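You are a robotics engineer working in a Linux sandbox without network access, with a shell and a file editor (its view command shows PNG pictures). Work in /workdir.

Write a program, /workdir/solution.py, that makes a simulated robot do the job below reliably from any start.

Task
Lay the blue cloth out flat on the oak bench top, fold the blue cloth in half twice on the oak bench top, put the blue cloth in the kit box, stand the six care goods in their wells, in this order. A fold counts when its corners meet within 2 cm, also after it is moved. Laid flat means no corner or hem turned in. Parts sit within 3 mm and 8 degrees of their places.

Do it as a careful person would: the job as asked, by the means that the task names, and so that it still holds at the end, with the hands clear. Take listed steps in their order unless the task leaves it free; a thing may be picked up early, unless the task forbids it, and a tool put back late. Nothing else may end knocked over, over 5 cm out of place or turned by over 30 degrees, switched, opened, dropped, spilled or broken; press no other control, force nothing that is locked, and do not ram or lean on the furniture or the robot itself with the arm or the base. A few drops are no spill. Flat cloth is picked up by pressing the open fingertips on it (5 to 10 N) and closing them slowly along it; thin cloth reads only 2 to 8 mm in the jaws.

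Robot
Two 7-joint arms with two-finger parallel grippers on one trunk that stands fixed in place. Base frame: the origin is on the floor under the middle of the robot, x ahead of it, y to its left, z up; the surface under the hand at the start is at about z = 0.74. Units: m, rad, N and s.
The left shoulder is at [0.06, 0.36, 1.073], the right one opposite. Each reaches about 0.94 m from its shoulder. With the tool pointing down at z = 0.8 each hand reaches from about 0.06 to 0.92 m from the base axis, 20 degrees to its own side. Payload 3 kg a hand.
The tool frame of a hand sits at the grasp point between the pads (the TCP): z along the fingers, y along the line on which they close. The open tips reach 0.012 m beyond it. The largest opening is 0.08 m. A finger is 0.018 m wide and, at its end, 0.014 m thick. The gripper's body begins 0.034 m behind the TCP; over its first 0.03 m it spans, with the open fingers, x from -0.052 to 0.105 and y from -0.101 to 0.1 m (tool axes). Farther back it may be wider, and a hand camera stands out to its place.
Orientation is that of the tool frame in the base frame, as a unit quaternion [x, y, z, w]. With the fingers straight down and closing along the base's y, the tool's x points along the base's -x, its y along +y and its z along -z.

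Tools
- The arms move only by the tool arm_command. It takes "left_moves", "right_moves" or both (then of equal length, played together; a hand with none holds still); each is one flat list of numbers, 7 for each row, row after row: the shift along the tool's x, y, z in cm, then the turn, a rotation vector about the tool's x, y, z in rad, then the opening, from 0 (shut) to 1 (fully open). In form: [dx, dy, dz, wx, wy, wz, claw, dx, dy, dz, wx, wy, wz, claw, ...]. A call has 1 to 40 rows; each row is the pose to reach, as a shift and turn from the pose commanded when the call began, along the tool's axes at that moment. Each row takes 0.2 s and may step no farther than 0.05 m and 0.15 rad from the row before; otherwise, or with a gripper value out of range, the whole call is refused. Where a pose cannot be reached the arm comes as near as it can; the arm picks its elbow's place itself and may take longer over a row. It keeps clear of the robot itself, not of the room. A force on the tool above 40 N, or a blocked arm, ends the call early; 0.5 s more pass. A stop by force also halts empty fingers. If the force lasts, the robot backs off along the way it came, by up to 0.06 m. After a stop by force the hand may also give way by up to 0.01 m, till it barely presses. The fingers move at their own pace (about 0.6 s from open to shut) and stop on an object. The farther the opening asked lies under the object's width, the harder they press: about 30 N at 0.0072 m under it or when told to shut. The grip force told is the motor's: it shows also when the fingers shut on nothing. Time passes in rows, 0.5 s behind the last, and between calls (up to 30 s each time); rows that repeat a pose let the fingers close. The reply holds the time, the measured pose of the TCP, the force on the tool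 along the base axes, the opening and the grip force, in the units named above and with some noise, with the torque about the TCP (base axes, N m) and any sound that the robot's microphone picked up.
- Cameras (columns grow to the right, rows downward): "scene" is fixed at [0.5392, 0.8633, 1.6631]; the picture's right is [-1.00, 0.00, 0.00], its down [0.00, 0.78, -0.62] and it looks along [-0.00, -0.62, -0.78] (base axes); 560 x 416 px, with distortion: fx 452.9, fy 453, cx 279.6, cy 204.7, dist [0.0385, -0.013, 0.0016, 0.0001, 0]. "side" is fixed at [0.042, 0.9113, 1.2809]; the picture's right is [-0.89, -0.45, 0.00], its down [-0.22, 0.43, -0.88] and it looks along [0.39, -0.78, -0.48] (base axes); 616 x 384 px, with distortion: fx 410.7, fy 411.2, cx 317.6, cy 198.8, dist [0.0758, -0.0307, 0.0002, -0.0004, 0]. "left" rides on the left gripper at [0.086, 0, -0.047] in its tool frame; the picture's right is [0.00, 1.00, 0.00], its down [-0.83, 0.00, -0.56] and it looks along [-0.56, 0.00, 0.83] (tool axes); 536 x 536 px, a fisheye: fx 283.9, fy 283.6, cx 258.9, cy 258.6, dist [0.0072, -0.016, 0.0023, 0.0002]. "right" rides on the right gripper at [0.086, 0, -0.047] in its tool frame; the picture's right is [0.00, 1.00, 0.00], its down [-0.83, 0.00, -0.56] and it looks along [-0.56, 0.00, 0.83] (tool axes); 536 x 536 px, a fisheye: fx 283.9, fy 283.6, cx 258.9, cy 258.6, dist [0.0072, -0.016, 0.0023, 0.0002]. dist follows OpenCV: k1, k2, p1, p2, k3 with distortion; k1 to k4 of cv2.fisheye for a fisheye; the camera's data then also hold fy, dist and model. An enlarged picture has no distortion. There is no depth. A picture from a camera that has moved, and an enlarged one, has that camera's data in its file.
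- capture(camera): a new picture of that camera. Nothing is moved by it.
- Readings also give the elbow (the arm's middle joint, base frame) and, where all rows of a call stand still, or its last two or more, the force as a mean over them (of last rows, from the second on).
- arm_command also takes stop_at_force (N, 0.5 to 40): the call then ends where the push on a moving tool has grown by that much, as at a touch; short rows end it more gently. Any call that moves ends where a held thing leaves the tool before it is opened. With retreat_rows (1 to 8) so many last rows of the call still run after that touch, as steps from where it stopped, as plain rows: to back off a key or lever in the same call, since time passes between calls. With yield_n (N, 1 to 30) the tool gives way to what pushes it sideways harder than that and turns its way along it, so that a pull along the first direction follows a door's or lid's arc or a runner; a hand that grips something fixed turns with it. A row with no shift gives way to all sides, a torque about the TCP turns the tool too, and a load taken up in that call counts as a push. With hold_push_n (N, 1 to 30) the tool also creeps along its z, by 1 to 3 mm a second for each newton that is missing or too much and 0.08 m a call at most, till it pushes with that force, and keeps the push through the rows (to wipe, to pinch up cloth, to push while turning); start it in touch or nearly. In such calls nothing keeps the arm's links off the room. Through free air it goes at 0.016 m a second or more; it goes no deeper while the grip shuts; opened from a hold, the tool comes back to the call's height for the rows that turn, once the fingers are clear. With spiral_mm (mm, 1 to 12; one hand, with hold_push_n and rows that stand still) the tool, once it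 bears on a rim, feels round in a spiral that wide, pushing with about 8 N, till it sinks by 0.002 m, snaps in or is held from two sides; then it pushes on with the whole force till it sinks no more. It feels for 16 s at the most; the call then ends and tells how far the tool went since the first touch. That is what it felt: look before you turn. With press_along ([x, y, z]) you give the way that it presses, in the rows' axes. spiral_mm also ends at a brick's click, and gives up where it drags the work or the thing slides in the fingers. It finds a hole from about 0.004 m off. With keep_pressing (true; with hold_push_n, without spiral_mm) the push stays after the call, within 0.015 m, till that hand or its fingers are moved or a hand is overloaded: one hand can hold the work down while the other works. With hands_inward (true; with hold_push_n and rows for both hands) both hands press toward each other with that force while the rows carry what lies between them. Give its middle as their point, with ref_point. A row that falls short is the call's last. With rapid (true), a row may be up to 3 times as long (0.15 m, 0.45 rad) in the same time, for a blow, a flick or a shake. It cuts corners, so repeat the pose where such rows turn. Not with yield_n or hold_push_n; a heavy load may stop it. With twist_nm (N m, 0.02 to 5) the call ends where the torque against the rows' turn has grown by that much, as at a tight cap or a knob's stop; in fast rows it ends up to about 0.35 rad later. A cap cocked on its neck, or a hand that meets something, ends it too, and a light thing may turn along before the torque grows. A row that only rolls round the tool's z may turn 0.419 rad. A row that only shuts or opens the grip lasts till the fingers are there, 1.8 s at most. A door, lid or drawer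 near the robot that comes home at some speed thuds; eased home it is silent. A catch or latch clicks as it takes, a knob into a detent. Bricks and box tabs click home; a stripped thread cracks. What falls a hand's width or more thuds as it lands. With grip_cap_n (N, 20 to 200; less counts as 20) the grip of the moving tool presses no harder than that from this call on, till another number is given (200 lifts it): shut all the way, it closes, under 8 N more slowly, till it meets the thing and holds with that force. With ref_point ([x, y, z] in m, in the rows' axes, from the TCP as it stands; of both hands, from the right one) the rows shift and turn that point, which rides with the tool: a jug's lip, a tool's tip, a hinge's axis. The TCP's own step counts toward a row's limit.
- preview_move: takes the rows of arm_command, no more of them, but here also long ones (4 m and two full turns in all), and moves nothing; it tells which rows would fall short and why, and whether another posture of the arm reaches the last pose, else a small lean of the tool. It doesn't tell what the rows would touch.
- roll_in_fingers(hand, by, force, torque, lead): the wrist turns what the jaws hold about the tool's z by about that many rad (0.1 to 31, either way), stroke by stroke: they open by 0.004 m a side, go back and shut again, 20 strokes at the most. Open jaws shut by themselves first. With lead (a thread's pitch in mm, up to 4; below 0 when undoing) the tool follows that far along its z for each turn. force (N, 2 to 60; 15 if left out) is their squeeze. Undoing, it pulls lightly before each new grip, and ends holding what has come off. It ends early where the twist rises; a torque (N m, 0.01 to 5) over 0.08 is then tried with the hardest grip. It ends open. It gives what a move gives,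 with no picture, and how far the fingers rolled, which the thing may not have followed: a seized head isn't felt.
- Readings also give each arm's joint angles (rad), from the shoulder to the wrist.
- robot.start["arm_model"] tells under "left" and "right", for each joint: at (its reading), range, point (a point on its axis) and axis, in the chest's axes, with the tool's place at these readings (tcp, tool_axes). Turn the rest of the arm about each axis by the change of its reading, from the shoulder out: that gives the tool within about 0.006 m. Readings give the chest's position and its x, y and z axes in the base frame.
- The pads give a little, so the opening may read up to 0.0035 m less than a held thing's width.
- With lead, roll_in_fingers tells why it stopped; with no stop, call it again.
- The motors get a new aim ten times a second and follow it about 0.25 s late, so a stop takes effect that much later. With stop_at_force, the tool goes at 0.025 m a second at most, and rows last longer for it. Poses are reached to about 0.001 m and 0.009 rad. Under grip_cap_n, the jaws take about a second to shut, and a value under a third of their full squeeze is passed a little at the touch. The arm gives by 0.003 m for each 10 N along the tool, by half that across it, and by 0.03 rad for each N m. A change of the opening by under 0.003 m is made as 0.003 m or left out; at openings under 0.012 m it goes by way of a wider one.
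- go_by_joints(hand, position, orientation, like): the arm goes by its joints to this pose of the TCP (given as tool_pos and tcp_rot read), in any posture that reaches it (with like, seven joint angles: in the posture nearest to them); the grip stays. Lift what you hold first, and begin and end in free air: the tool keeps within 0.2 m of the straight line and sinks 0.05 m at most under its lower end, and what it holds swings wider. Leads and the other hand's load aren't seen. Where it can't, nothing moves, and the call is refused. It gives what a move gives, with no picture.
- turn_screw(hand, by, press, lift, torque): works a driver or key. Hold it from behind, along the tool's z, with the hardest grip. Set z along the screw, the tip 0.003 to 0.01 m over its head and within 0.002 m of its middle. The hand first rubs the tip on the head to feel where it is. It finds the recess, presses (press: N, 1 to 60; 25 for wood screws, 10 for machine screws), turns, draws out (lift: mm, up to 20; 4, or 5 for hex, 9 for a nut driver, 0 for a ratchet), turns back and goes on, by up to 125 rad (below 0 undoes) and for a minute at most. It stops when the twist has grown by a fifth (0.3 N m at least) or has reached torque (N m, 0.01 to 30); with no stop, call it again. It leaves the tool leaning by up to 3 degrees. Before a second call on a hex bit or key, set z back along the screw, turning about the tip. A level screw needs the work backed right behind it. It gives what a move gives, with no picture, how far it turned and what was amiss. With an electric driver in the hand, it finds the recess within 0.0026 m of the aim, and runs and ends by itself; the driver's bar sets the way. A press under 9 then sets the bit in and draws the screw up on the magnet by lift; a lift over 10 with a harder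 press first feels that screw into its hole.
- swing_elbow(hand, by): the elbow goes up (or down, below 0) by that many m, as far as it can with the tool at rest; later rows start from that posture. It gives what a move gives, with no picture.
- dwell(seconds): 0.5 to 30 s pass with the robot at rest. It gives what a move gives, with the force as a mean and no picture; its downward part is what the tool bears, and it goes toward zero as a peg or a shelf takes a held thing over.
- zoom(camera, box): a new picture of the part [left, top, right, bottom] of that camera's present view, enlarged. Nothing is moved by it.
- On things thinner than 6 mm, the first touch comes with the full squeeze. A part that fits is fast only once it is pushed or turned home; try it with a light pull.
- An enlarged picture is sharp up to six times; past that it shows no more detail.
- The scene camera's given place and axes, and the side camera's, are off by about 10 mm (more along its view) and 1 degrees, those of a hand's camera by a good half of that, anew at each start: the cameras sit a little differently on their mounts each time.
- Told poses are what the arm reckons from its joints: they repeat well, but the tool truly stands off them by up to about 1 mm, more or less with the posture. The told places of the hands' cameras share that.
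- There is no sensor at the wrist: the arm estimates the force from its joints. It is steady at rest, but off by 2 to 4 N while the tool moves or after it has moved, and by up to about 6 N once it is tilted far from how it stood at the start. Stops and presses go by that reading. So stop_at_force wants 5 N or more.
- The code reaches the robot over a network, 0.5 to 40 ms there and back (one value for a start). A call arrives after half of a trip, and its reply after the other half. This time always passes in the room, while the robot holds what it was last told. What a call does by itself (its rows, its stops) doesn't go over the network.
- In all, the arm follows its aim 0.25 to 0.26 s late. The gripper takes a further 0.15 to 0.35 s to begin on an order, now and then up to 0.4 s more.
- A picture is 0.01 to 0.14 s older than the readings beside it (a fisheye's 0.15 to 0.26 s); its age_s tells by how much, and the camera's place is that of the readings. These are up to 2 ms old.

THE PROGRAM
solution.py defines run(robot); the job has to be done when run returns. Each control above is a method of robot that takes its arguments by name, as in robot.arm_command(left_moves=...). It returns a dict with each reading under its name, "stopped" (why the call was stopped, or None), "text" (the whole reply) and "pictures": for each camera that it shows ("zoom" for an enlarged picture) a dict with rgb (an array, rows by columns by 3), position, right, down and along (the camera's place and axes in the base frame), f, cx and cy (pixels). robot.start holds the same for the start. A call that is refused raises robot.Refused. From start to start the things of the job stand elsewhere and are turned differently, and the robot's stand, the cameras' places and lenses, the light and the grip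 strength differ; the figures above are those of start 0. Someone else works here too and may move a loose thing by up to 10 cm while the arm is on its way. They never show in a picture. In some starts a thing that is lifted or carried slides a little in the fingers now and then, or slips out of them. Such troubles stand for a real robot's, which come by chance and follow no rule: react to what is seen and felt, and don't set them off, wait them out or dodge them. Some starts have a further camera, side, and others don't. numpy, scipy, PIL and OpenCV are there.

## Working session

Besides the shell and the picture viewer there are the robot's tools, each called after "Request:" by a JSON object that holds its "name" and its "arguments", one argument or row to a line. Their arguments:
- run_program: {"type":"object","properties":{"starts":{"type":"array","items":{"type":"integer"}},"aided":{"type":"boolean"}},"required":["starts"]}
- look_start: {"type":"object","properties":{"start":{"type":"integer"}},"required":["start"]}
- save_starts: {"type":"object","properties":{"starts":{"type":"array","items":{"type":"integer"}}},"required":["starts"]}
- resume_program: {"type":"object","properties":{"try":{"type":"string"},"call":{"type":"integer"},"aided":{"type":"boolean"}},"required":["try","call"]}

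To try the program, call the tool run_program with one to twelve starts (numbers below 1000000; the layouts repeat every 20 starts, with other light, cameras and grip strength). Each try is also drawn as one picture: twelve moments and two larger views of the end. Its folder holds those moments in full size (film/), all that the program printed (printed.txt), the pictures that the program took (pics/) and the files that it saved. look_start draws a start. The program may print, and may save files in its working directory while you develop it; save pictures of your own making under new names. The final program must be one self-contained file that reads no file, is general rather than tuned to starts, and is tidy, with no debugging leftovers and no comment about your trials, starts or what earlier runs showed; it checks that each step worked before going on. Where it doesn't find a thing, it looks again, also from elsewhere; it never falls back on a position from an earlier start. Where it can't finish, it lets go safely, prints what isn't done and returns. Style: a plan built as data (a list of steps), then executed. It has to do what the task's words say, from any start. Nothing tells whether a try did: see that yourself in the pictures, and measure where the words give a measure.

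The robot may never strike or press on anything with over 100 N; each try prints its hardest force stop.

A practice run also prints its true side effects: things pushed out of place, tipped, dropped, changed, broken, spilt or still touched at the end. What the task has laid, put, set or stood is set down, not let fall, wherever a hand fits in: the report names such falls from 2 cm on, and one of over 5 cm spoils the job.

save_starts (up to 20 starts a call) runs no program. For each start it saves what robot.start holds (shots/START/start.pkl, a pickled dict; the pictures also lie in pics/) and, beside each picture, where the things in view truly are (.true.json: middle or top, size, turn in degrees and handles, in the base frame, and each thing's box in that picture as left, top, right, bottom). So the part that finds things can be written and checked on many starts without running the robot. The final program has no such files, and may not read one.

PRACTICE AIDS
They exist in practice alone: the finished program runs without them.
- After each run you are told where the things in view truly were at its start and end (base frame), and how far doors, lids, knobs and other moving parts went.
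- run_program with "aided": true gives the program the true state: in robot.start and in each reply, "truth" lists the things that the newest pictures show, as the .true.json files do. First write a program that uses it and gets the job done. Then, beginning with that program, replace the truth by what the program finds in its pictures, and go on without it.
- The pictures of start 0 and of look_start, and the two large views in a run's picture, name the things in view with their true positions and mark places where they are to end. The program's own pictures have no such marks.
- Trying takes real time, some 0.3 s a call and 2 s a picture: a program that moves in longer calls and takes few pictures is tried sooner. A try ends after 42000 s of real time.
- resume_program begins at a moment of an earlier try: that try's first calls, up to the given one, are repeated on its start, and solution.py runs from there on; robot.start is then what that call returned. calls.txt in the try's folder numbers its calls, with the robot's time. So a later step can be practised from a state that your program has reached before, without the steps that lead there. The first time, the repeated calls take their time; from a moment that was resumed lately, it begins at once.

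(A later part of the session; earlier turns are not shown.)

```bash
cd /workdir; cat dev/hooks.py dev/res.py dev/full.py dev/fold.py; cat lg.sh t14.py t15.py; ls runs | tail -5; ls runs/037* | head -40
```

```text
# ================= development hooks
import time as _time, pickle as _pickle
_T0=_time.time(); _N=[0,0]; _ARMS=[None]; TAG=['']
def log(*a):
    with open('log.txt','a') as f, np.printoptions(precision=4,suppress=True,linewidth=200): print(*a,file=f)
def truth(name):
    for t in _ARMS[0].readings.get('truth') or []:
        if t['name']==name: return t
_TR={}
_call=Arms.call
def _logged(self,control,**kw):
    _ARMS[0]=self
    try: r=_call(self,control,**kw)
    except Trouble as e:
        log('REFUSED',control,e); raise
    _N[0]+=1
    for t in r.get('truth') or []: _TR[t['name']]=t
    if control in('capture','zoom'):
        _N[1]+=1; cam=kw['camera']; c=truth('blue cloth')
        _pickle.dump({'pic':r['pictures'][cam if control=='capture' else 'zoom'],'cloth':c,'mount':self.mount.get(cam),'truth':r.get('truth'),'st':{k:v for k,v in self.readings.items() if k not in('pictures','text','truth')}},open(f'snap{_N[1]:03d}_{TAG[0]}_{cam}.pkl','wb'))
        log(f'#{_N[0]} snap{_N[1]} {cam} {TAG[0]}',(c.get('own_corners'),c.get('lies_open'),c.get('top_z')) if c else '')
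    else:
        hs=[h for h in HANDS if h+'_moves' in kw or kw.get('hand')==h]
        n=max([len(kw.get(h+'_moves',[]))//7 for h in HANDS])
        msg=f"#{_N[0]} {control if control!='arm_command' else ''} n={n} {({k:v for k,v in kw.items() if 'moves' not in k}) or ''} real={_time.time()-_T0:.0f} clk={r.get('clock')}"
        if control=='preview_move': msg+=' '+r['text']
        else:
            for h in hs: msg+=f" {h[0].upper()}={np.round(self.pose(h)[:6],4).tolist()} F={r.get(h+'_force')} o={r.get(h+'_opening')} g={r.get(h+'_gripper_force')}"
            if r.get('stopped'): msg+=' STOP '+str(r['stopped'])[:200]
            extra=[l for l in r['text'].split('\n') if any(w in l for w in('short','reach','sound','heard','limit','left the')) and not r.get('stopped')]
            if extra: msg+='\nTEXT '+' | '.join(extra)[:400]
        log(msg)
    return r
Arms.call=_logged
_STARTS={(0.6581,0.2306):0,(0.4804,0.0669):1,(0.483,0.0473):2,(0.5956,0.2632):3,(0.676,0.1743):4,(0.5148,0.1834):5,(0.4802,0.0689):6,(0.5914,0.1984):7,(0.4807,0.2654):8,(0.5423,0.1109):9,(0.6035,0.1539):10,(0.6719,0.0375):11,(0.5235,0.2892):12,(0.5981,0.2269):13,(0.5152,0.0684):14,(0.603,0.1384):15,(0.4085,-0.0387):16,(0.4698,0.2728):17,(0.6165,0.19):18,(0.4077,0.0501):19}
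def start_id(robot):
    p=np.array(robot.start['left_tool_pos'][:2]); return min(_STARTS.items(),key=lambda kv:np.linalg.norm(p-kv[0]))[1]
def thing(robot,name):
    return [t for t in robot.start['truth'] if t['name']==name][0]

def report(tag,s=None):
    t=_TR['blue cloth']; c=np.array(t['own_corners'])
    log('SHAPE',tag,*(('area',round(s.area/CLOTH_SIDE**2,3),'frame',np.int32(norm(np.array(s.sides))*1000),'miss',int(s.missing*1000),*((np.int32(s.spans(1)*1000),np.int32(s.spans(2)[:2]*1000)) if s.shows_four_corners() else ())) if s else ()),'| open',t['lies_open'],'top',t['top_z'],np.int32([1000*norm(c[i]-c[j]) for i,j in((0,1),(1,2),(2,3),(3,0),(0,2),(1,3))]),np.int32(np.round((c-c.mean(0))[:,:2]*1000)).tolist())
def rebuild(robot,base,gaps=None):
    import glob,re
    a=Arms(robot); room=Room(a); d=f'/workdir/runs/{base}'
    for h in HANDS: a.mount[h]=_pickle.load(open(sorted(glob.glob(f'{d}/snap*see*_{h}.pkl'))[-1],'rb'))['mount']
    l=[l for l in open(d+'/log.txt') if l.startswith('edges')][0]; v=np.array(list(map(float,re.findall(r'-?\d+\.\d*',l))))
    room.edges,room.bay,room.work=v[:4],v[4:6],v[6:8]; a.walls=(v[1]+.005,v[2]-.005)
    room.wells={g:room.bay+[0,-.145] for g in GOODS}
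    for f in sorted(glob.glob(f'{d}/snap*.pkl')):
        for t in _pickle.load(open(f,'rb'))['truth'] or []: _TR[t['name']]=t
    room.goods={g:np.array(_TR[g.name]['centre'][:2]) for g in GOODS}
    C=Cloth(a,room); C.shape=True
    a.asked_gap={h:a.gap(h) if a.gap(h)>.01 else 0.0 for h in HANDS}
    return a,room,C
def variant():
    import fcntl
    with open('/workdir/queue.txt','r+') as f:
        fcntl.flock(f,fcntl.LOCK_EX); L=f.read().strip().split('\n'); f.seek(0); f.truncate(); f.write('\n'.join(L[1:]))
    log('VARIANT',L[0]); return eval('dict('+L[0]+')')
V={}
def hang(arms,poses,start,way):
    arms.look(list(poses)[-1])
    if 'blue cloth' in _TR:
        c=np.array(_TR['blue cloth']['own_corners']); log('hang',np.int32(np.c_[turned(c[:,:2]-start,-heading(way)),c[:,2]-BENCH_Z-.17]*1000).tolist())
_survey=Room.survey
def _s(self):
    _survey(self); log('edges',self.edges,'bay',self.bay,'work',self.work)
Room.survey=_s
def topple(robot):
    a=Arms(robot); room=Room(a); room.survey(); G=Goods(a,room); R='right'; rng=np.random.default_rng(start_id(robot))
    order=sorted(GOODS,key=lambda g:-room.goods[g][1])
    for k,g in enumerate(order):
        TAG[0]='top'; G.take(g); xy=np.array([room.work[0]-.08+.11*(k%3),.10-.11*(k//3)]); yaw=middle_yaw(R,xy)+rng.uniform(-1.2,1.2)
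        p=pitched(xy,BENCH_Z+.07,yaw,.75,0.); a.travel({R:p}); a.set_gap([R],.07); a.go({R:[shifted(a.pose(R),(0,0),.06)]}); a.call('dwell',seconds=2)
        TAG[0]='lying'; a.travel({R:view_pose(xy,yaw,.25)},rest=1); a.look(R); xy=np.array(_TR[g.name]['centre'][:2]); room.goods[g]=xy
        a.travel({R:view_pose(xy,yaw,.17)},rest=1); a.look(R); log('LYING',_TR[g.name])
    log('CALL',_N[0])
_run=run
def run(robot):
    sid=start_id(robot); V.update(gather=sid%2,once=1)
    if sid in(7,12): return topple(robot)
    _run(robot)
    for g in GOODS: t=_TR[g.name]; log('END',g.name,t['centre'],t.get('tilt'))
def fold(self,centre,across,pair_end,facing,end,gap,force=7,sweep=.13,low=.105,wipe=True):
    arms=self.arms; turn=wrap(pair_end-heading(across)); width=norm(across); way=unit(facing)
    found=self.pinch_pair([(centre+SIDE[h]*across/2,heading(across),gap) for h in HANDS])
    if not found: raise Trouble('no pair')
    poses=found[1]; log('FOLD',[np.array(p) for p in poses.values()],turn)
    self.pinch(poses,force=force)
    top=BENCH_Z+.165; start=end-way*(sweep+.12)
    arms.go(self.carry(poses,[(centre,top,0,width)]+[(centre+(start-centre)*k,top,turn*k,width) for k in(.33,.67,1)]),step=.025,rest=2)
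    self.check_hold(HANDS)
    arms.look('left'); c=np.array(_TR['blue cloth']['own_corners']); log('hang',np.int32(np.c_[turned(c[:,:2]-start,-facing),c[:,2]-top]*1000).tolist())
    arms.go(self.carry(poses,[(start,BENCH_Z+.15,turn,width),(end-.12*way,BENCH_Z+low,turn,width),(end-.015*way,TOUCH_Z+.012,turn,width),(end,TOUCH_Z+.003,turn,width)]),step=.025)
    if wipe: self.slip_off(HANDS,way)
    else:
        arms.set_gap(HANDS,.02); arms.go({h:[within_reach(h,shifted(arms.pose(h),SIDE[h]*.03*unit(pair_end),.08))] for h in HANDS},step=.02)
    self.spine=(end,facing)
def midline(s):
    c=np.array([v.xy for v in s.corners]); m=(c+np.roll(c,-1,0))/2
    across=max((m[0]-m[2],m[1]-m[3]),key=lambda d:abs(d[1])); return c.mean(0),across*np.sign(across[1])*(1-.044/norm(across))
def drag(self,lift=.055,back=.012,ahead=.04,tip=.003):
    arms,room=self.arms,self.room; R='right'; xy,facing=self.spine; way=unit(facing); gap=back+ahead
    pose=min((p for c,p in self.pinch_poses(R,xy+way*(ahead-back)/2,facing+np.pi/2,gap)),key=lambda p:abs(pitch_of(p))+.01*abs(p.yaw))
    pose=pose._replace(z=BENCH_Z+TIP+tip); self.come_down({R:pose})
    arms.go({R:[shifted(pose,(xy-xy_of(pose))*k)._replace(gap=gap*(1-k)) for k in np.linspace(0,1,7)]},rest=3); log('regrip',arms.gap(R)); arms.look(R)
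    self.check_hold([R]); pose=arms.pose(R); into=unit(room.box_heading()); turn=wrap(room.box_heading()-facing)
    at=lambda d,z,k=1:Pose(*(room.bay+into*d),z,pose.yaw+turn*k,0,0,0.)
    z=BENCH_Z+TIP+lift
    arms.go({R:[shifted(pose,way*.03,.015),at(-.17,z),at(-.06,z)]},step=.02); arms.look(R); arms.call('capture',camera='scene')
    arms.go({R:[at(-.01,z),at(.04,BENCH_Z+TIP+.016),at(.052,BENCH_Z+TIP+.011)]},step=.02)
    arms.set_gap([R],.018); arms.go({R:[shifted(arms.pose(R),(0,0),.1)]},step=.02)
def strip_line(s,toward):
    c=np.array([v.xy for v in s.corners]); m=(c+np.roll(c,-1,0))/2
    across=min((m[0]-m[2],m[1]-m[3]),key=norm); return c.mean(0),across*np.sign(across@toward)
def fold_one(self,centre,across,facing,end,gap,force=7,sweep=.16,low=.095,stroke=0,roll=0):
    arms=self.arms; R='right'; way=unit(facing); turn=wrap(facing+np.pi/2-heading(across),0,np.pi)
    pose=self.pinch_poses(R,centre,heading(across),gap)[0][1]; log('FOLD1',np.array(pose),turn)
    self.pinch({R:pose},force=force); top=BENCH_Z+.165; start=end-way*(sweep+.12)
    at=lambda xy,z,k=1:within_reach(R,Pose(*xy,z,pose.yaw+turn*k,0,0,0.))
    arms.go({R:[at(centre,top,0),at(start,top)]},step=.025,rest=2)
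    arms.look(R); c=np.array(_TR['blue cloth']['own_corners']); log('hang',np.int32(np.c_[turned(c[:,:2]-start,-facing),c[:,2]-top]*1000).tolist())
    lean=lambda p,k:p._replace(lean_x=p.lean_x-way[0]*k,lean_y=p.lean_y-way[1]*k)
    if roll:
        h=BENCH_Z+.103*np.sin(roll)-.034*np.cos(roll)+.012
        arms.go({R:[at(start,BENCH_Z+.15),lean(at(end-.12*way,BENCH_Z+low),roll),lean(at(end-.02*way,h),roll),lean(at(end,h),roll)]},step=.025)
        arms.set_gap([R],.016); arms.go({R:[shifted(arms.pose(R),way*.02,.005),shifted(arms.pose(R),way*.05,.05)]},step=.015); self.spine=(end,facing); return
    arms.go({R:[at(start,BENCH_Z+.15),at(end-.12*way,BENCH_Z+low),at(end-.015*way,TOUCH_Z+.012),at(end,TOUCH_Z+.003)]},step=.025)
    arms.set_gap([R],.02)
    if stroke:
        arms.move({R:[shifted(arms.pose(R),way*stroke)]},step=.003,lead=7,hold_push_n=4)
    arms.go({R:[shifted(arms.pose(R),(0,0),.08)]},step=.02); self.spine=(end,facing)
def drag2(self,s,deep=.022,gap=.034,force=6,lift=.055,last=.062):
    arms,room=self.arms,self.room; R='right'; into=unit(room.box_heading())
    c=np.array([v.xy for v in s.corners]); a,b=c[np.argsort(-c@into)[:2]]; way=unit(wrap(heading(a-b)+np.pi/2,heading(into),np.pi))
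    edge=s.points[np.abs(cross(s.points-(a+b)/2,way))<.01]; edge=edge[np.argmax(edge@way)]; line=(a+b)/2+way*((edge-(a+b)/2)@way-deep)
    pose=self.pinch_poses(R,line+way*gap/2,heading(way)+np.pi/2,gap)[0][1]
    self.pinch({R:pose._replace(z=pose.z+.004)},{R:-way*gap/2},force); arms.look(R)
    pose=arms.pose(R); turn=wrap(heading(into)-heading(way))
    at=lambda d,z,k=1:Pose(*(room.bay+into*d),z,pose.yaw+turn*k,0,0,0.)
    z=BENCH_Z+TIP+lift
    arms.go({R:[shifted(pose,way*.03,.005),at(-.17,z),at(-.06,z),at(-.02,z),at(.045,BENCH_Z+TIP+.016),at(last,BENCH_Z+TIP+.011)]},step=.02)
    arms.set_gap([R],.024); arms.go({R:[shifted(arms.pose(R),(0,0),.1)]},step=.02)
def gather(self,poses,force=9,narrow=.028,up=.016):
    arms=self.arms; self.come_down(poses)
    arms.move({h:[p] for h,p in poses.items()},rest=5,hold_push_n=force)
    arms.move({h:[p._replace(z=arms.pose(h).z,gap=g) for g in np.linspace(p.gap,narrow,4)] for h,p in poses.items()},lead=2,rest=5,hold_push_n=force)
    arms.move({h:[shifted(arms.pose(h),(0,0),up)] for h in poses},step=.006,rest=1)
    arms.set_gap(poses,0.); log('gathered',{h:arms.gap(h) for h in poses})
def fold_g(self,centre,across,facing,end,gap=.08,sweep=.16,low=.105,rel=.02,zend=.003,**g):
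    arms=self.arms; R='right'; way=unit(facing); turn=wrap(facing+np.pi/2-heading(across),0,np.pi)
    pose=self.pinch_poses(R,centre,heading(across),gap)[0][1]; log('FOLD1',np.array(pose),turn)
    gather(self,{R:pose},**g); top=BENCH_Z+.17; start=end-way*(sweep+.13)
    at=lambda xy,z,k=1:within_reach(R,Pose(*xy,z,pose.yaw+turn*k,0,0,0.))
    arms.go({R:[at(centre,top,0),at(start,top)]},step=.025,rest=2)
    arms.look(R); c=np.array(_TR['blue cloth']['own_corners']); log('hang',arms.gap(R),np.int32(np.c_[turned(c[:,:2]-start,-facing),c[:,2]-top]*1000).tolist())
    arms.go({R:[at(start,BENCH_Z+.16),at(end-.13*way,BENCH_Z+low),at(end-.015*way,TOUCH_Z+.012),at(end,TOUCH_Z+zend)]},step=.025)
    arms.set_gap([R],rel)
    arms.go({R:[shifted(arms.pose(R),(0,0),.08)]},step=.02); self.spine=(end,facing)
#!/bin/sh
# lg.sh RUN START : non-call lines of a log
grep -v '^#\|^left_\|^right_\|^left\|^righ' runs/$1_start$2/log.txt | sed 's/np.float64//g; s/Pose(.*yaw=(\(.\{5\}\).*lean_x=(\(.\{5\}\).*lean_y=(\(.\{5\}\).*gap[^)]*)/yaw \1 \2 \3/' | cut -c1-${3:-170}
from off import *
# t14.py cols size run/start[:n,n] ... : all (or the numbered) snaps; 'see' snaps and the last one as plans with true corners
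cols=int(sys.argv[1]); N=int(sys.argv[2]); ims=[]
for a in sys.argv[3:]:
    r,_,ns=a.partition(':'); run=f'runs/{r.replace("/","_start")}'
    for f in sorted(glob.glob(run+'/snap*.pkl')):
        name=f.split('/')[-1][4:-4]; n=int(name[:3])
        if ns and str(n) not in ns.split(','): continue
        if not ns and 'see' in name and name.endswith('left'): continue
        d=load(f); rgb=np.asarray(d['pic']['rgb'])
        if 'see' in name and d['cloth'] and d['mount'] is not None:
            v=S.View(d['pic'],d['mount']); c=np.array(d['cloth']['own_corners']); k=np.array(d['cloth']['corners'])[:,:2]; m=(k.max(0)+k.min(0))/2
            half=max(.12,(k.max(0)-k.min(0)).max()/2+.025); g=2*half/N
            p=np.ascontiguousarray(np.clip(v.plan(m-half,m+half,.744,g)[::-1,::-1]*1.25,0,255).astype(np.uint8))[:N,:N].copy()
            U=lambda q:(int(N-(q[1]-m[1]+half)/g),int(N-(q[0]-m[0]+half)/g))
            for j,q in enumerate(c): cv2.circle(p,U(q),2,(255,0,0),-1); cv2.putText(p,f'{j}',(U(q)[0]+3,U(q)[1]-3),0,.38,(160,0,0),1)
        elif name.endswith(('scene','side')):
            P=d['pic']; q=np.array(d['cloth']['centre'] if d['cloth'] else d['st']['right_tool_pos'])-P['position']; z=q@P['along']
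            u,w=int(P['cx']+P['f']*q@P['right']/z),int(P['cy']+P['f']*q@P['down']/z)
            p=cv2.resize(np.pad(rgb,((200,200),(200,200),(0,0)))[w+115:w+285,u+115:u+285],(N,N),interpolation=cv2.INTER_CUBIC)
        else: p=cv2.resize(rgb,(N,N),interpolation=cv2.INTER_AREA)
        cv2.putText(p,f'{r}:{name}',(4,14),0,.42,(255,255,0),1); ims.append(p)
grid(ims,cols)
from off import *
# t15.py cols size run/start[:n,n] ... : raw pictures, plus true corners
cols=int(sys.argv[1]); N=int(sys.argv[2]); ims=[]
for a in sys.argv[3:]:
    r,_,ns=a.partition(':'); run=f'runs/{r.replace("/","_start")}'
    for f in sorted(glob.glob(run+'/snap*.pkl')):
        name=f.split('/')[-1][4:-4]; n=int(name[:3])
        if ns and str(n) not in ns.split(','): continue
        d=load(f); p=np.ascontiguousarray(d['pic']['rgb']).copy()
        if d['cloth'] and d['mount'] is not None:
            v=S.View(d['pic'],d['mount'])
            for u in v.pixels(np.array(d['cloth']['own_corners'])): cv2.circle(p,(int(u[0]),int(u[1])),2,(255,0,0),-1)
        p=cv2.resize(p,(N,N),interpolation=cv2.INTER_AREA); cv2.putText(p,f'{r}:{name}',(4,14),0,.42,(255,255,0),1); ims.append(p)
grid(ims,cols)
037_start28
037_start32
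037_start33
037_start36
037_start37
runs/037_start20:
calls.txt
film
film.png
log.txt
pics
printed.txt
snap001_see_look-the-bench_left.pkl
snap002_see_look-the-bench_right.pkl
snap003_see_look-the-bench_left.pkl
snap004_see_look-the-bench_right.pkl
snap005_see_look-the-bench_left.pkl
snap006_see_look-the-bench_right.pkl
snap007_see_look-the-bench_left.pkl
snap008_see_look-the-bench_right.pkl
snap009_see_look-the-bench_right.pkl
snap010_see_look-the-bench_right.pkl
snap011_see_look-the-bench_right.pkl
snap012_see_look-the-bench_right.pkl
snap013_see_get-yellow-way_right.pkl
snap014_see_get-yellow-way_right.pkl
snap015_see_get-yellow-way_right.pkl
snap016_see_get-yellow-way_right.pkl
snap017_see_get-yellow-way_right.pkl
snap018_see_get-teal-way_right.pkl
snap019_see_get-teal-way_right.pkl
snap020_see_get-teal-way_right.pkl
snap021_see_get-teal-way_right.pkl
snap022_see_get-teal-way_right.pkl
snap023_see_lay-cloth-flat_left.pkl
snap024_see_lay-cloth-flat_left.pkl
snap025_see_lay-cloth-flat_right.pkl
snap026_see_lay-cloth-flat_right.pkl
snap027_see_lay-cloth-flat_right.pkl
snap028_see_lay-cloth-flat_right.pkl
snap029_see_lay-cloth-flat_right.pkl
snap030_see_lay-cloth-flat_right.pkl
snap031_see_fold-cloth-half_right.pkl
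snap032_see_fold-cloth-half_right.pkl
snap033_see_fold-cloth-again_left.pkl
```

```bash
cd /workdir; ./lg.sh 037 21 200 | head -70
```

```text
STEP look over the bench call 0
edges [ 0.3888  1.0896 -0.742   0.4602] bay [ 0.6528 -0.3206] work [0.5763 0.08  ]
STEP get the pink polish jar out of the cloth's way call 19
aim pink polish jar aslant [0.   0.25] hue [3.75 3.  ] true [0.9979 1.5404] [0.5246 0.     0.    ] free 0.019000000000000017 score 0.5347709655761719
STEP get the green silk reel out of the cloth's way call 39
STEP get the purple pearl vial out of the cloth's way call 39
aim purple pearl vial aslant [0.5  0.25] hue [-4.  -0.5] true [1.217  1.6753] [0.2264 0.     0.    ] free 0.013355935348918725 score 0.6931912899017334
STEP get the yellow wax stick out of the cloth's way call 57
STEP get the red dusting brush out of the cloth's way call 57
STEP get the teal wash bottle out of the cloth's way call 57
STEP lay the cloth out flat call 57
SHAPE 0 area 0.247 frame [165 195] miss 73 | open 0.25 top 0.799 [ 77  80 179 160 146 127] [[-61, 52], [-16, -11], [-21, -86], [99, 44]]
LAY False [array([ 0.7411,  0.2105,  0.758 , -2.4653]), array([0.687 , 0.0984, 0.758 , 0.5921])]
hold {'left': 0.0013, 'right': 0.0031}
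stretched 0.164
SHAPE 1 area 0.542 frame [236 252] miss 67 | open 0.53 top 0.772 [136 151 159 212 285 138] [[-128, 80], [-37, -22], [84, -108], [82, 48]]
LAY False [array([ 0.4905,  0.1499,  0.758 , -0.5561]), array([ 0.6932, -0.0079,  0.758 ,  0.9433])]
hold {'left': 0.002, 'right': 0.0023}
stretched 0.342
SHAPE 2 area 0.452 frame [194 384] miss 133 | open 0.46 top 0.763 [242 208 261 274 376  67] [[-77, 196], [45, -14], [-80, -180], [112, -3]]
LAY False [array([ 0.4558,  0.2882,  0.758 , -1.1409]), array([0.6019, 0.1241, 0.758 , 3.0852])]
hold {'left': 0.0022, 'right': 0.0}
TROUBLE the cloth is not in the fingers
SHAPE 3 area 0.459 frame [195 391] miss 136 | open 0.47 top 0.759 [242 212 268 275 382  71] [[-88, 193], [44, -10], [-69, -189], [114, 6]]
LAY False [array([ 0.599 ,  0.1304,  0.758 , -0.0085]), array([ 0.4613, -0.046 ,  0.758 ,  0.9849])]
hold {'left': 0.0016, 'right': 0.0022}
stretched 0.226
SHAPE 4 area 0.842 frame [274 302] miss 41 | open 0.83 top 0.767 [247 239 278 268 398 325] [[-140, 142], [-110, -103], [122, -158], [127, 120]]
LAY False [array([ 0.7037,  0.2077,  0.758 , -2.3575]), array([ 0.7013, -0.0261,  0.758 ,  2.0357])]
hold {'left': 0.0018, 'right': 0.0022}
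stretched 0.225
SHAPE 5 area 0.862 frame [269 296] miss 32 | open 0.85 top 0.766 [254 246 258 240 389 313] [[-123, 148], [-116, -106], [126, -150], [114, 108]]
LAY False [array([ 0.479 ,  0.2093,  0.758 , -0.9054]), array([ 0.4817, -0.0131,  0.758 ,  0.3371])]
hold {'left': 0.0022, 'right': 0.002}
stretched 0.216
SHAPE 6 area 0.947 frame [281 289] miss 31 | open 0.93 top 0.755 [250 246 266 271 393 333] [[-149, 132], [-109, -115], [135, -141], [122, 125]]
LAY True [array([ 0.6772,  0.1933,  0.758 , -2.385 ]), array([ 0.6818, -0.0477,  0.758 ,  2.4272])]
hold {'left': 0.0023, 'right': 0.0022}
stretched 0.226
SHAPE 7 area 0.704 frame [230 292] miss 50 | open 0.69 top 0.772 [244 135 238 220 335 251] [[124, 132], [51, -101], [-81, -133], [-93, 103]]
LAY False [array([ 0.638 ,  0.2016,  0.758 , -2.3938]), array([ 0.5749, -0.0282,  0.758 ,  1.9238])]
hold {'left': 0.0022, 'right': 0.002}
stretched 0.24
SHAPE 8 area 0.956 frame [286 288] miss 31 | open 0.94 top 0.75 [255 242 253 254 396 308] [[127, 155], [115, -100], [-121, -154], [-121, 99]]
LAY False [array([ 0.7065,  0.2052,  0.758 , -2.3164]), array([ 0.7111, -0.0421,  0.758 ,  2.1332])]
hold {'left': 0.0023, 'right': 0.002}
stretched 0.242
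SHAPE 9 area 0.956 frame [283 290] miss 25 | open 0.94 top 0.75 [253 240 255 253 389 314] [[128, 150], [115, -104], [-121, -150], [-121, 104]]
LAY True [array([ 0.7046,  0.2036,  0.758 , -2.3983]), array([ 0.71  , -0.0416,  0.758 ,  2.0813])]
hold {'left': 0.0022, 'right': 0.0018}
stretched 0.24
SHAPE 10 area 0.779 frame [239 284] miss 27 [277 234 271 190] [347 344] | open 0.76 top 0.761 [247 220 257 139 313 300] [[-72, 124], [-107, -120], [113, -128], [66, 124]]
LAY False [array([ 0.453 ,  0.1961,  0.758 , -0.6817]), array([ 0.4584, -0.04  ,  0.758 ,  1.0549])]
hold {'left': 0.0025, 'right': 0.0025}
stretched 0.243
SHAPE 11 area 0.779 frame [236 290] miss 28 | open 0.76 top 0.764 [255 205 254 137 312 298] [[-72, 129], [-99, -125], [106, -128], [66, 123]]
LAY False [array([ 0.4458,  0.1981,  0.758 , -0.743 ]), array([ 0.4473, -0.0479,  0.758 ,  0.9562])]
hold {'left': 0.002, 'right': 0.002}
stretched 0.249
SHAPE 12 area 0.698 frame [224 289] miss 45 [219 263 179 286] [326 350] | open 0.68 top 0.759 [250 190 255 107 300 280] [[-52, 130], [-96, -117], [95, -132], [53, 120]]
LAY False [array([ 0.4619,  0.2396,  0.758 , -0.8538]), array([ 0.4551, -0.004 ,  0.758 ,  0.9126])]
hold {'left': 0.0027, 'right': 0.0025}
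stretched 0.235
SHAPE 13 area 0.726 frame [215 289] miss 26 | open 0.71 top 0.758 [254 183 255 114 308 275] [[-52, 137], [-94, -114], [88, -138], [59, 115]]
LAY False [array([ 0.4545,  0.2112,  0.758 , -0.8534]), array([ 0.4504, -0.0339,  0.758 ,  0.8215])]
hold {'left': 0.0022, 'right': 0.0029}
stretched 0.238
SHAPE 14 area 0.708 frame [217 289] miss 30 [214 267 185 281] [330 347] | open 0.7 top 0.764 [247 186 247 135 310 277] [[-61, 136], [-98, -109], [86, -137], [71, 110]]
LAY False [array([ 0.4674,  0.224 ,  0.758 , -0.6703]), array([ 0.4558, -0.0159,  0.758 ,  0.7792])]
hold {'left': 0.0023, 'right': 0.0029}
```

```bash
cd /workdir; ./lg.sh 037 23 200 | head -60
```

```text
STEP look over the bench call 0
edges [ 0.3404  1.0383 -0.5884  0.609 ] bay [ 0.6041 -0.1678] work [0.5279 0.1207]
STEP get the pink polish jar out of the cloth's way call 19
aim pink polish jar aslant [-1.    0.25] hue [2.25 3.5 ] true [ 0.4924 -1.7902] [0.8452 0.     0.    ] free 0.04898203584180555 score 0.5457071661949158
STEP get the green silk reel out of the cloth's way call 37
STEP get the purple pearl vial out of the cloth's way call 37
STEP get the yellow wax stick out of the cloth's way call 37
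STEP get the red dusting brush out of the cloth's way call 37
STEP get the teal wash bottle out of the cloth's way call 37
STEP lay the cloth out flat call 37
SHAPE 0 area 0.233 frame [153 199] miss 52 | open 0.25 top 0.796 [ 83  83 175 170 164 139] [[-90, 10], [-14, -25], [47, -80], [58, 94]]
LAY False [array([ 0.5715,  0.4298,  0.758 , -1.6781]), array([0.5099, 0.3364, 0.758 , 1.1648])]
hold {'left': 0.0027, 'right': 0.0057}
stretched 0.209
SHAPE 1 area 0.358 frame [148 324] miss 88 | open 0.36 top 0.779 [189 133 171 124  59 271] [[-25, -45], [130, 60], [31, -26], [-136, 12]]
LAY False [array([ 0.6831,  0.3224,  0.758 , -3.0549]), array([ 0.4181,  0.231 ,  0.758 , -0.0874])]
hold {'left': 0.0018, 'right': 0.0027}
stretched 0.331
SHAPE 2 area 0.407 frame [180 352] miss 124 | open 0.4 top 0.773 [264 248 202 199  16 316] [[84, -29], [-78, 180], [77, -14], [-84, -136]]
LAY False [array([ 0.4112,  0.33  ,  0.758 , -1.1901]), array([0.5417, 0.1521, 0.758 , 2.9099])]
hold {'left': 0.0021, 'right': 0.0021}
stretched 0.229
SHAPE 3 area 0.427 frame [238 270] miss 163 | open 0.44 top 0.765 [262 243 219 222  23 308] [[50, -85], [65, 177], [51, -65], [-165, -28]]
LAY False [array([ 0.667 ,  0.231 ,  0.758 , -2.2365]), array([0.6449, 0.0161, 0.758 , 2.3048])]
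hold {'left': 0.0024, 'right': 0.003}
stretched 0.206
SHAPE 4 area 0.414 frame [240 258] miss 150 | open 0.43 top 0.765 [251 236 221 230  21 306] [[60, -76], [52, 175], [53, -61], [-167, -39]]
LAY False [array([ 0.6467,  0.2226,  0.758 , -2.1738]), array([0.6435, 0.0154, 0.758 , 2.4324])]
hold {'left': 0.0024, 'right': 0.0027}
stretched 0.199
SHAPE 5 area 0.385 frame [229 262] miss 144 | open 0.4 top 0.768 [242 225 221 229  22 293] [[60, -75], [50, 167], [55, -58], [-165, -33]]
LAY False [array([ 0.6376,  0.2198,  0.758 , -2.064 ]), array([0.6485, 0.0173, 0.758 , 2.1836])]
hold {'left': 0.0024, 'right': 0.0027}
stretched 0.203
SHAPE 6 area 0.379 frame [233 254] miss 138 | open 0.38 top 0.771 [235 220 208 228  23 286] [[63, -73], [51, 162], [46, -58], [-161, -30]]
LAY False [array([ 0.6459,  0.2231,  0.758 , -2.0433]), array([0.6456, 0.0167, 0.758 , 2.6473])]
hold {'left': 0.003, 'right': 0.0039}
stretched 0.201
SHAPE 7 area 0.404 frame [230 264] miss 141 | open 0.42 top 0.77 [252 230 210 224  24 281] [[58, -84], [49, 168], [49, -62], [-158, -22]]
LAY False [array([ 0.6459,  0.2163,  0.758 , -1.7691]), array([0.6476, 0.0123, 0.758 , 2.1813])]
hold {'left': 0.0033, 'right': 0.0027}
stretched 0.206
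SHAPE 8 area 0.421 frame [235 270] miss 147 | open 0.43 top 0.767 [249 230 211 232  28 281] [[62, -84], [52, 165], [45, -64], [-161, -18]]
LAY False [array([ 0.649 ,  0.2237,  0.758 , -2.056 ]), array([0.6515, 0.0124, 0.758 , 2.225 ])]
hold {'left': 0.0027, 'right': 0.0027}
stretched 0.201
SHAPE 9 area 0.418 frame [231 270] miss 146 | open 0.43 top 0.77 [253 228 214 234  28 274] [[67, -84], [40, 166], [52, -61], [-159, -22]]
LAY False [array([ 0.6462,  0.2154,  0.758 , -1.9732]), array([0.6551, 0.0038, 0.758 , 2.2984])]
hold {'left': 0.0027, 'right': 0.0027}
stretched 0.209
SHAPE 10 area 0.442 frame [241 270] miss 153 | open 0.45 top 0.769 [255 229 225 241  28 281] [[65, -87], [45, 167], [55, -61], [-166, -18]]
LAY False [array([ 0.6482,  0.2235,  0.758 , -1.9758]), array([0.6575, 0.0042, 0.758 , 2.2639])]
hold {'left': 0.0027, 'right': 0.0021}
stretched 0.214
SHAPE 11 area 0.436 frame [241 273] miss 153 | open 0.44 top 0.77 [254 227 222 240  30 281] [[65, -87], [47, 166], [53, -60], [-165, -18]]
LAY False [array([ 0.6457,  0.2257,  0.758 , -1.9901]), array([0.6521, 0.0123, 0.758 , 2.236 ])]
hold {'left': 0.0027, 'right': 0.0024}
stretched 0.211
SHAPE 12 area 0.439 frame [245 268] miss 152 | open 0.44 top 0.768 [256 229 223 240  29 279] [[64, -89], [48, 166], [53, -62], [-165, -15]]
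LAY False [array([ 0.6509,  0.2192,  0.758 , -1.9562]), array([0.6568, 0.0033, 0.758 , 2.2435])]
```

```bash
cd /workdir; cat off.py; ls runs/037_start21/snap*lay* | head -50 | xargs -n1 basename | tr '\n' ' '; echo; ls runs/037_start23/snap*lay* | head -30 | xargs -n1 basename | tr '\n' ' '; ./lg.sh 037 21 120 | grep SHAPE | awk '{print $2,$4}' | tr '\n' ';'; echo; ./lg.sh 037 23 120 | grep SHAPE | awk '{print $2,$4}' | tr '\n' ';'
```

```text
import pickle,glob,sys,numpy as np,cv2,types
from PIL import Image
np.set_printoptions(precision=2,suppress=True,linewidth=200)
S=types.ModuleType('S'); exec(compile(''.join(open(f).read() for f in sorted(glob.glob('src/*.py'))),'src','exec'),S.__dict__)
def load(f): return pickle.load(open(f,'rb'))
def snaps(run,pat): return [load(f) for f in sorted(glob.glob(f'{run}/snap*{pat}*.pkl'))]
def runs(n): return sorted(glob.glob(f'runs/{n:03d}_start*'),key=lambda r:int(r.split('start')[1]))
def true(sid): 
    return {t['name']:t for t in __import__('json').load(open(glob.glob(f'shots/{sid%20}/pics/*scene.true.json')[0]))['things']}
def grid(ims,cols,out='v/s.png'):
    h=max(i.shape[0] for i in ims);w=max(i.shape[1] for i in ims); W=np.zeros((-(-len(ims)//cols)*h,cols*w,3),np.uint8)
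    for k,i in enumerate(ims):
        i=np.clip(i,0,255).astype(np.uint8)
        if i.ndim==2: i=np.dstack([i]*3)
        W[k//cols*h:k//cols*h+i.shape[0],k%cols*w:k%cols*w+i.shape[1]]=i
    Image.fromarray(W).save(out)
snap024_see_lay-cloth-flat_left.pkl snap025_see_lay-cloth-flat_left.pkl snap026_see_lay-cloth-flat_right.pkl snap027_see_lay-cloth-flat_right.pkl snap028_see_lay-cloth-flat_right.pkl snap029_see_lay-cloth-flat_right.pkl snap030_see_lay-cloth-flat_right.pkl snap031_see_lay-cloth-flat_right.pkl snap032_see_lay-cloth-flat_right.pkl snap033_see_lay-cloth-flat_right.pkl snap034_see_lay-cloth-flat_right.pkl snap035_see_lay-cloth-flat_right.pkl snap036_see_lay-cloth-flat_right.pkl snap037_see_lay-cloth-flat_right.pkl snap038_see_lay-cloth-flat_right.pkl snap039_see_lay-cloth-flat_right.pkl snap040_see_lay-cloth-flat_right.pkl snap041_see_lay-cloth-flat_right.pkl snap042_see_lay-cloth-flat_right.pkl snap043_see_lay-cloth-flat_right.pkl snap044_see_lay-cloth-flat_right.pkl snap045_see_lay-cloth-flat_right.pkl snap046_see_lay-cloth-flat_right.pkl snap047_see_lay-cloth-flat_right.pkl snap048_see_lay-cloth-flat_right.pkl snap049_see_lay-cloth-flat_right.pkl snap050_see_lay-cloth-flat_right.pkl snap051_see_lay-cloth-flat_right.pkl snap052_see_lay-cloth-flat_right.pkl snap053_see_lay-cloth-flat_right.pkl snap054_see_lay-cloth-flat_right.pkl snap055_see_lay-cloth-flat_right.pkl snap056_see_lay-cloth-flat_right.pkl snap057_see_lay-cloth-flat_right.pkl snap058_see_lay-cloth-flat_right.pkl snap059_see_lay-cloth-flat_right.pkl snap060_see_lay-cloth-flat_right.pkl snap061_see_lay-cloth-flat_right.pkl snap062_see_lay-cloth-flat_right.pkl snap063_see_lay-cloth-flat_right.pkl snap064_see_lay-cloth-flat_right.pkl snap065_see_lay-cloth-flat_right.pkl snap066_see_lay-cloth-flat_right.pkl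 snap067_see_lay-cloth-flat_right.pkl snap068_see_lay-cloth-flat_right.pkl snap069_see_lay-cloth-flat_right.pkl snap070_see_lay-cloth-flat_right.pkl snap071_see_lay-cloth-flat_right.pkl snap072_see_lay-cloth-flat_right.pkl snap073_see_lay-cloth-flat_right.pkl 
snap018_see_lay-cloth-flat_left.pkl snap019_see_lay-cloth-flat_right.pkl snap020_see_lay-cloth-flat_right.pkl snap021_see_lay-cloth-flat_right.pkl snap022_see_lay-cloth-flat_right.pkl snap023_see_lay-cloth-flat_right.pkl snap024_see_lay-cloth-flat_right.pkl snap025_see_lay-cloth-flat_right.pkl snap026_see_lay-cloth-flat_right.pkl snap027_see_lay-cloth-flat_right.pkl snap028_see_lay-cloth-flat_right.pkl snap029_see_lay-cloth-flat_right.pkl snap030_see_lay-cloth-flat_right.pkl snap031_see_lay-cloth-flat_right.pkl snap032_see_lay-cloth-flat_right.pkl snap033_see_lay-cloth-flat_right.pkl snap034_see_lay-cloth-flat_right.pkl snap035_see_lay-cloth-flat_right.pkl snap036_see_lay-cloth-flat_right.pkl snap037_see_lay-cloth-flat_right.pkl snap038_see_lay-cloth-flat_right.pkl snap039_see_lay-cloth-flat_right.pkl snap040_see_lay-cloth-flat_right.pkl snap041_see_lay-cloth-flat_right.pkl snap042_see_lay-cloth-flat_right.pkl snap043_see_lay-cloth-flat_right.pkl snap044_see_lay-cloth-flat_right.pkl snap045_see_lay-cloth-flat_right.pkl snap046_see_lay-cloth-flat_right.pkl snap047_see_lay-cloth-flat_right.pkl 0 0.247;1 0.542;2 0.452;3 0.459;4 0.842;5 0.862;6 0.947;7 0.704;8 0.956;9 0.956;10 0.779;11 0.779;12 0.698;13 0.726;14 0.708;15 0.729;16 0.635;17 0.613;18 0.675;19 0.801;20 0.826;21 0.747;22 0.288;23 0.421;24 0.472;25 0.519;26 0.563;27 0.595;28 0.605;29 0.627;0 0.634;1 0.619;2 0.605;3 0.611;4 0.638;5 0.952;6 0.951;7 0.794;8 0.741;9 0.787;10 0.776;11 0.764;12 0.697;13 0.712;14 0.737;15 0.756;16 0.75;17 0.685;18 0.679;19 0.689;20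 0.689;21 0.65;22 0.696;23 0.7;24 0.703;25 0.673;26 0.674;27 0.7;28 0.643;29 0.593;f1 0.46;f2 0.292;
0 0.233;1 0.358;2 0.407;3 0.427;4 0.414;5 0.385;6 0.379;7 0.404;8 0.421;9 0.418;10 0.442;11 0.436;12 0.439;13 0.436;14 0.437;15 0.434;16 0.406;17 0.407;18 0.438;19 0.44;20 0.412;21 0.412;22 0.396;23 0.41;24 0.395;25 0.424;26 0.748;27 0.787;28 0.826;29 0.834;0 0.838;1 0.848;2 0.883;3 0.862;4 0.937;5 0.867;6 0.923;7 0.847;8 0.826;9 0.788;10 0.677;11 0.731;12 0.674;13 0.747;14 0.76;15 0.708;16 0.686;17 0.634;18 0.844;19 0.653;20 0.628;21 0.601;22 0.687;23 0.741;24 0.704;25 0.688;26 0.739;27 0.673;28 0.698;29 0.646;f1 0.523;f2 0.248;box 0.266;
```

```bash
cd /workdir; python3 t14.py 6 250 037/21:29,30,31,32,33,34,35,36,37,38,39,40,41,42,43,44,45,46,47,48,49,50,51,52; cp v/s.png v/a.png; python3 t14.py 6 250 037/23:20,21,22,23,24,25,30,40,43,44,45,46,47,48,49,50,51,52,53,54,55,56,57,58; cp v/s.png v/b.png
```

```text
(no output)
```

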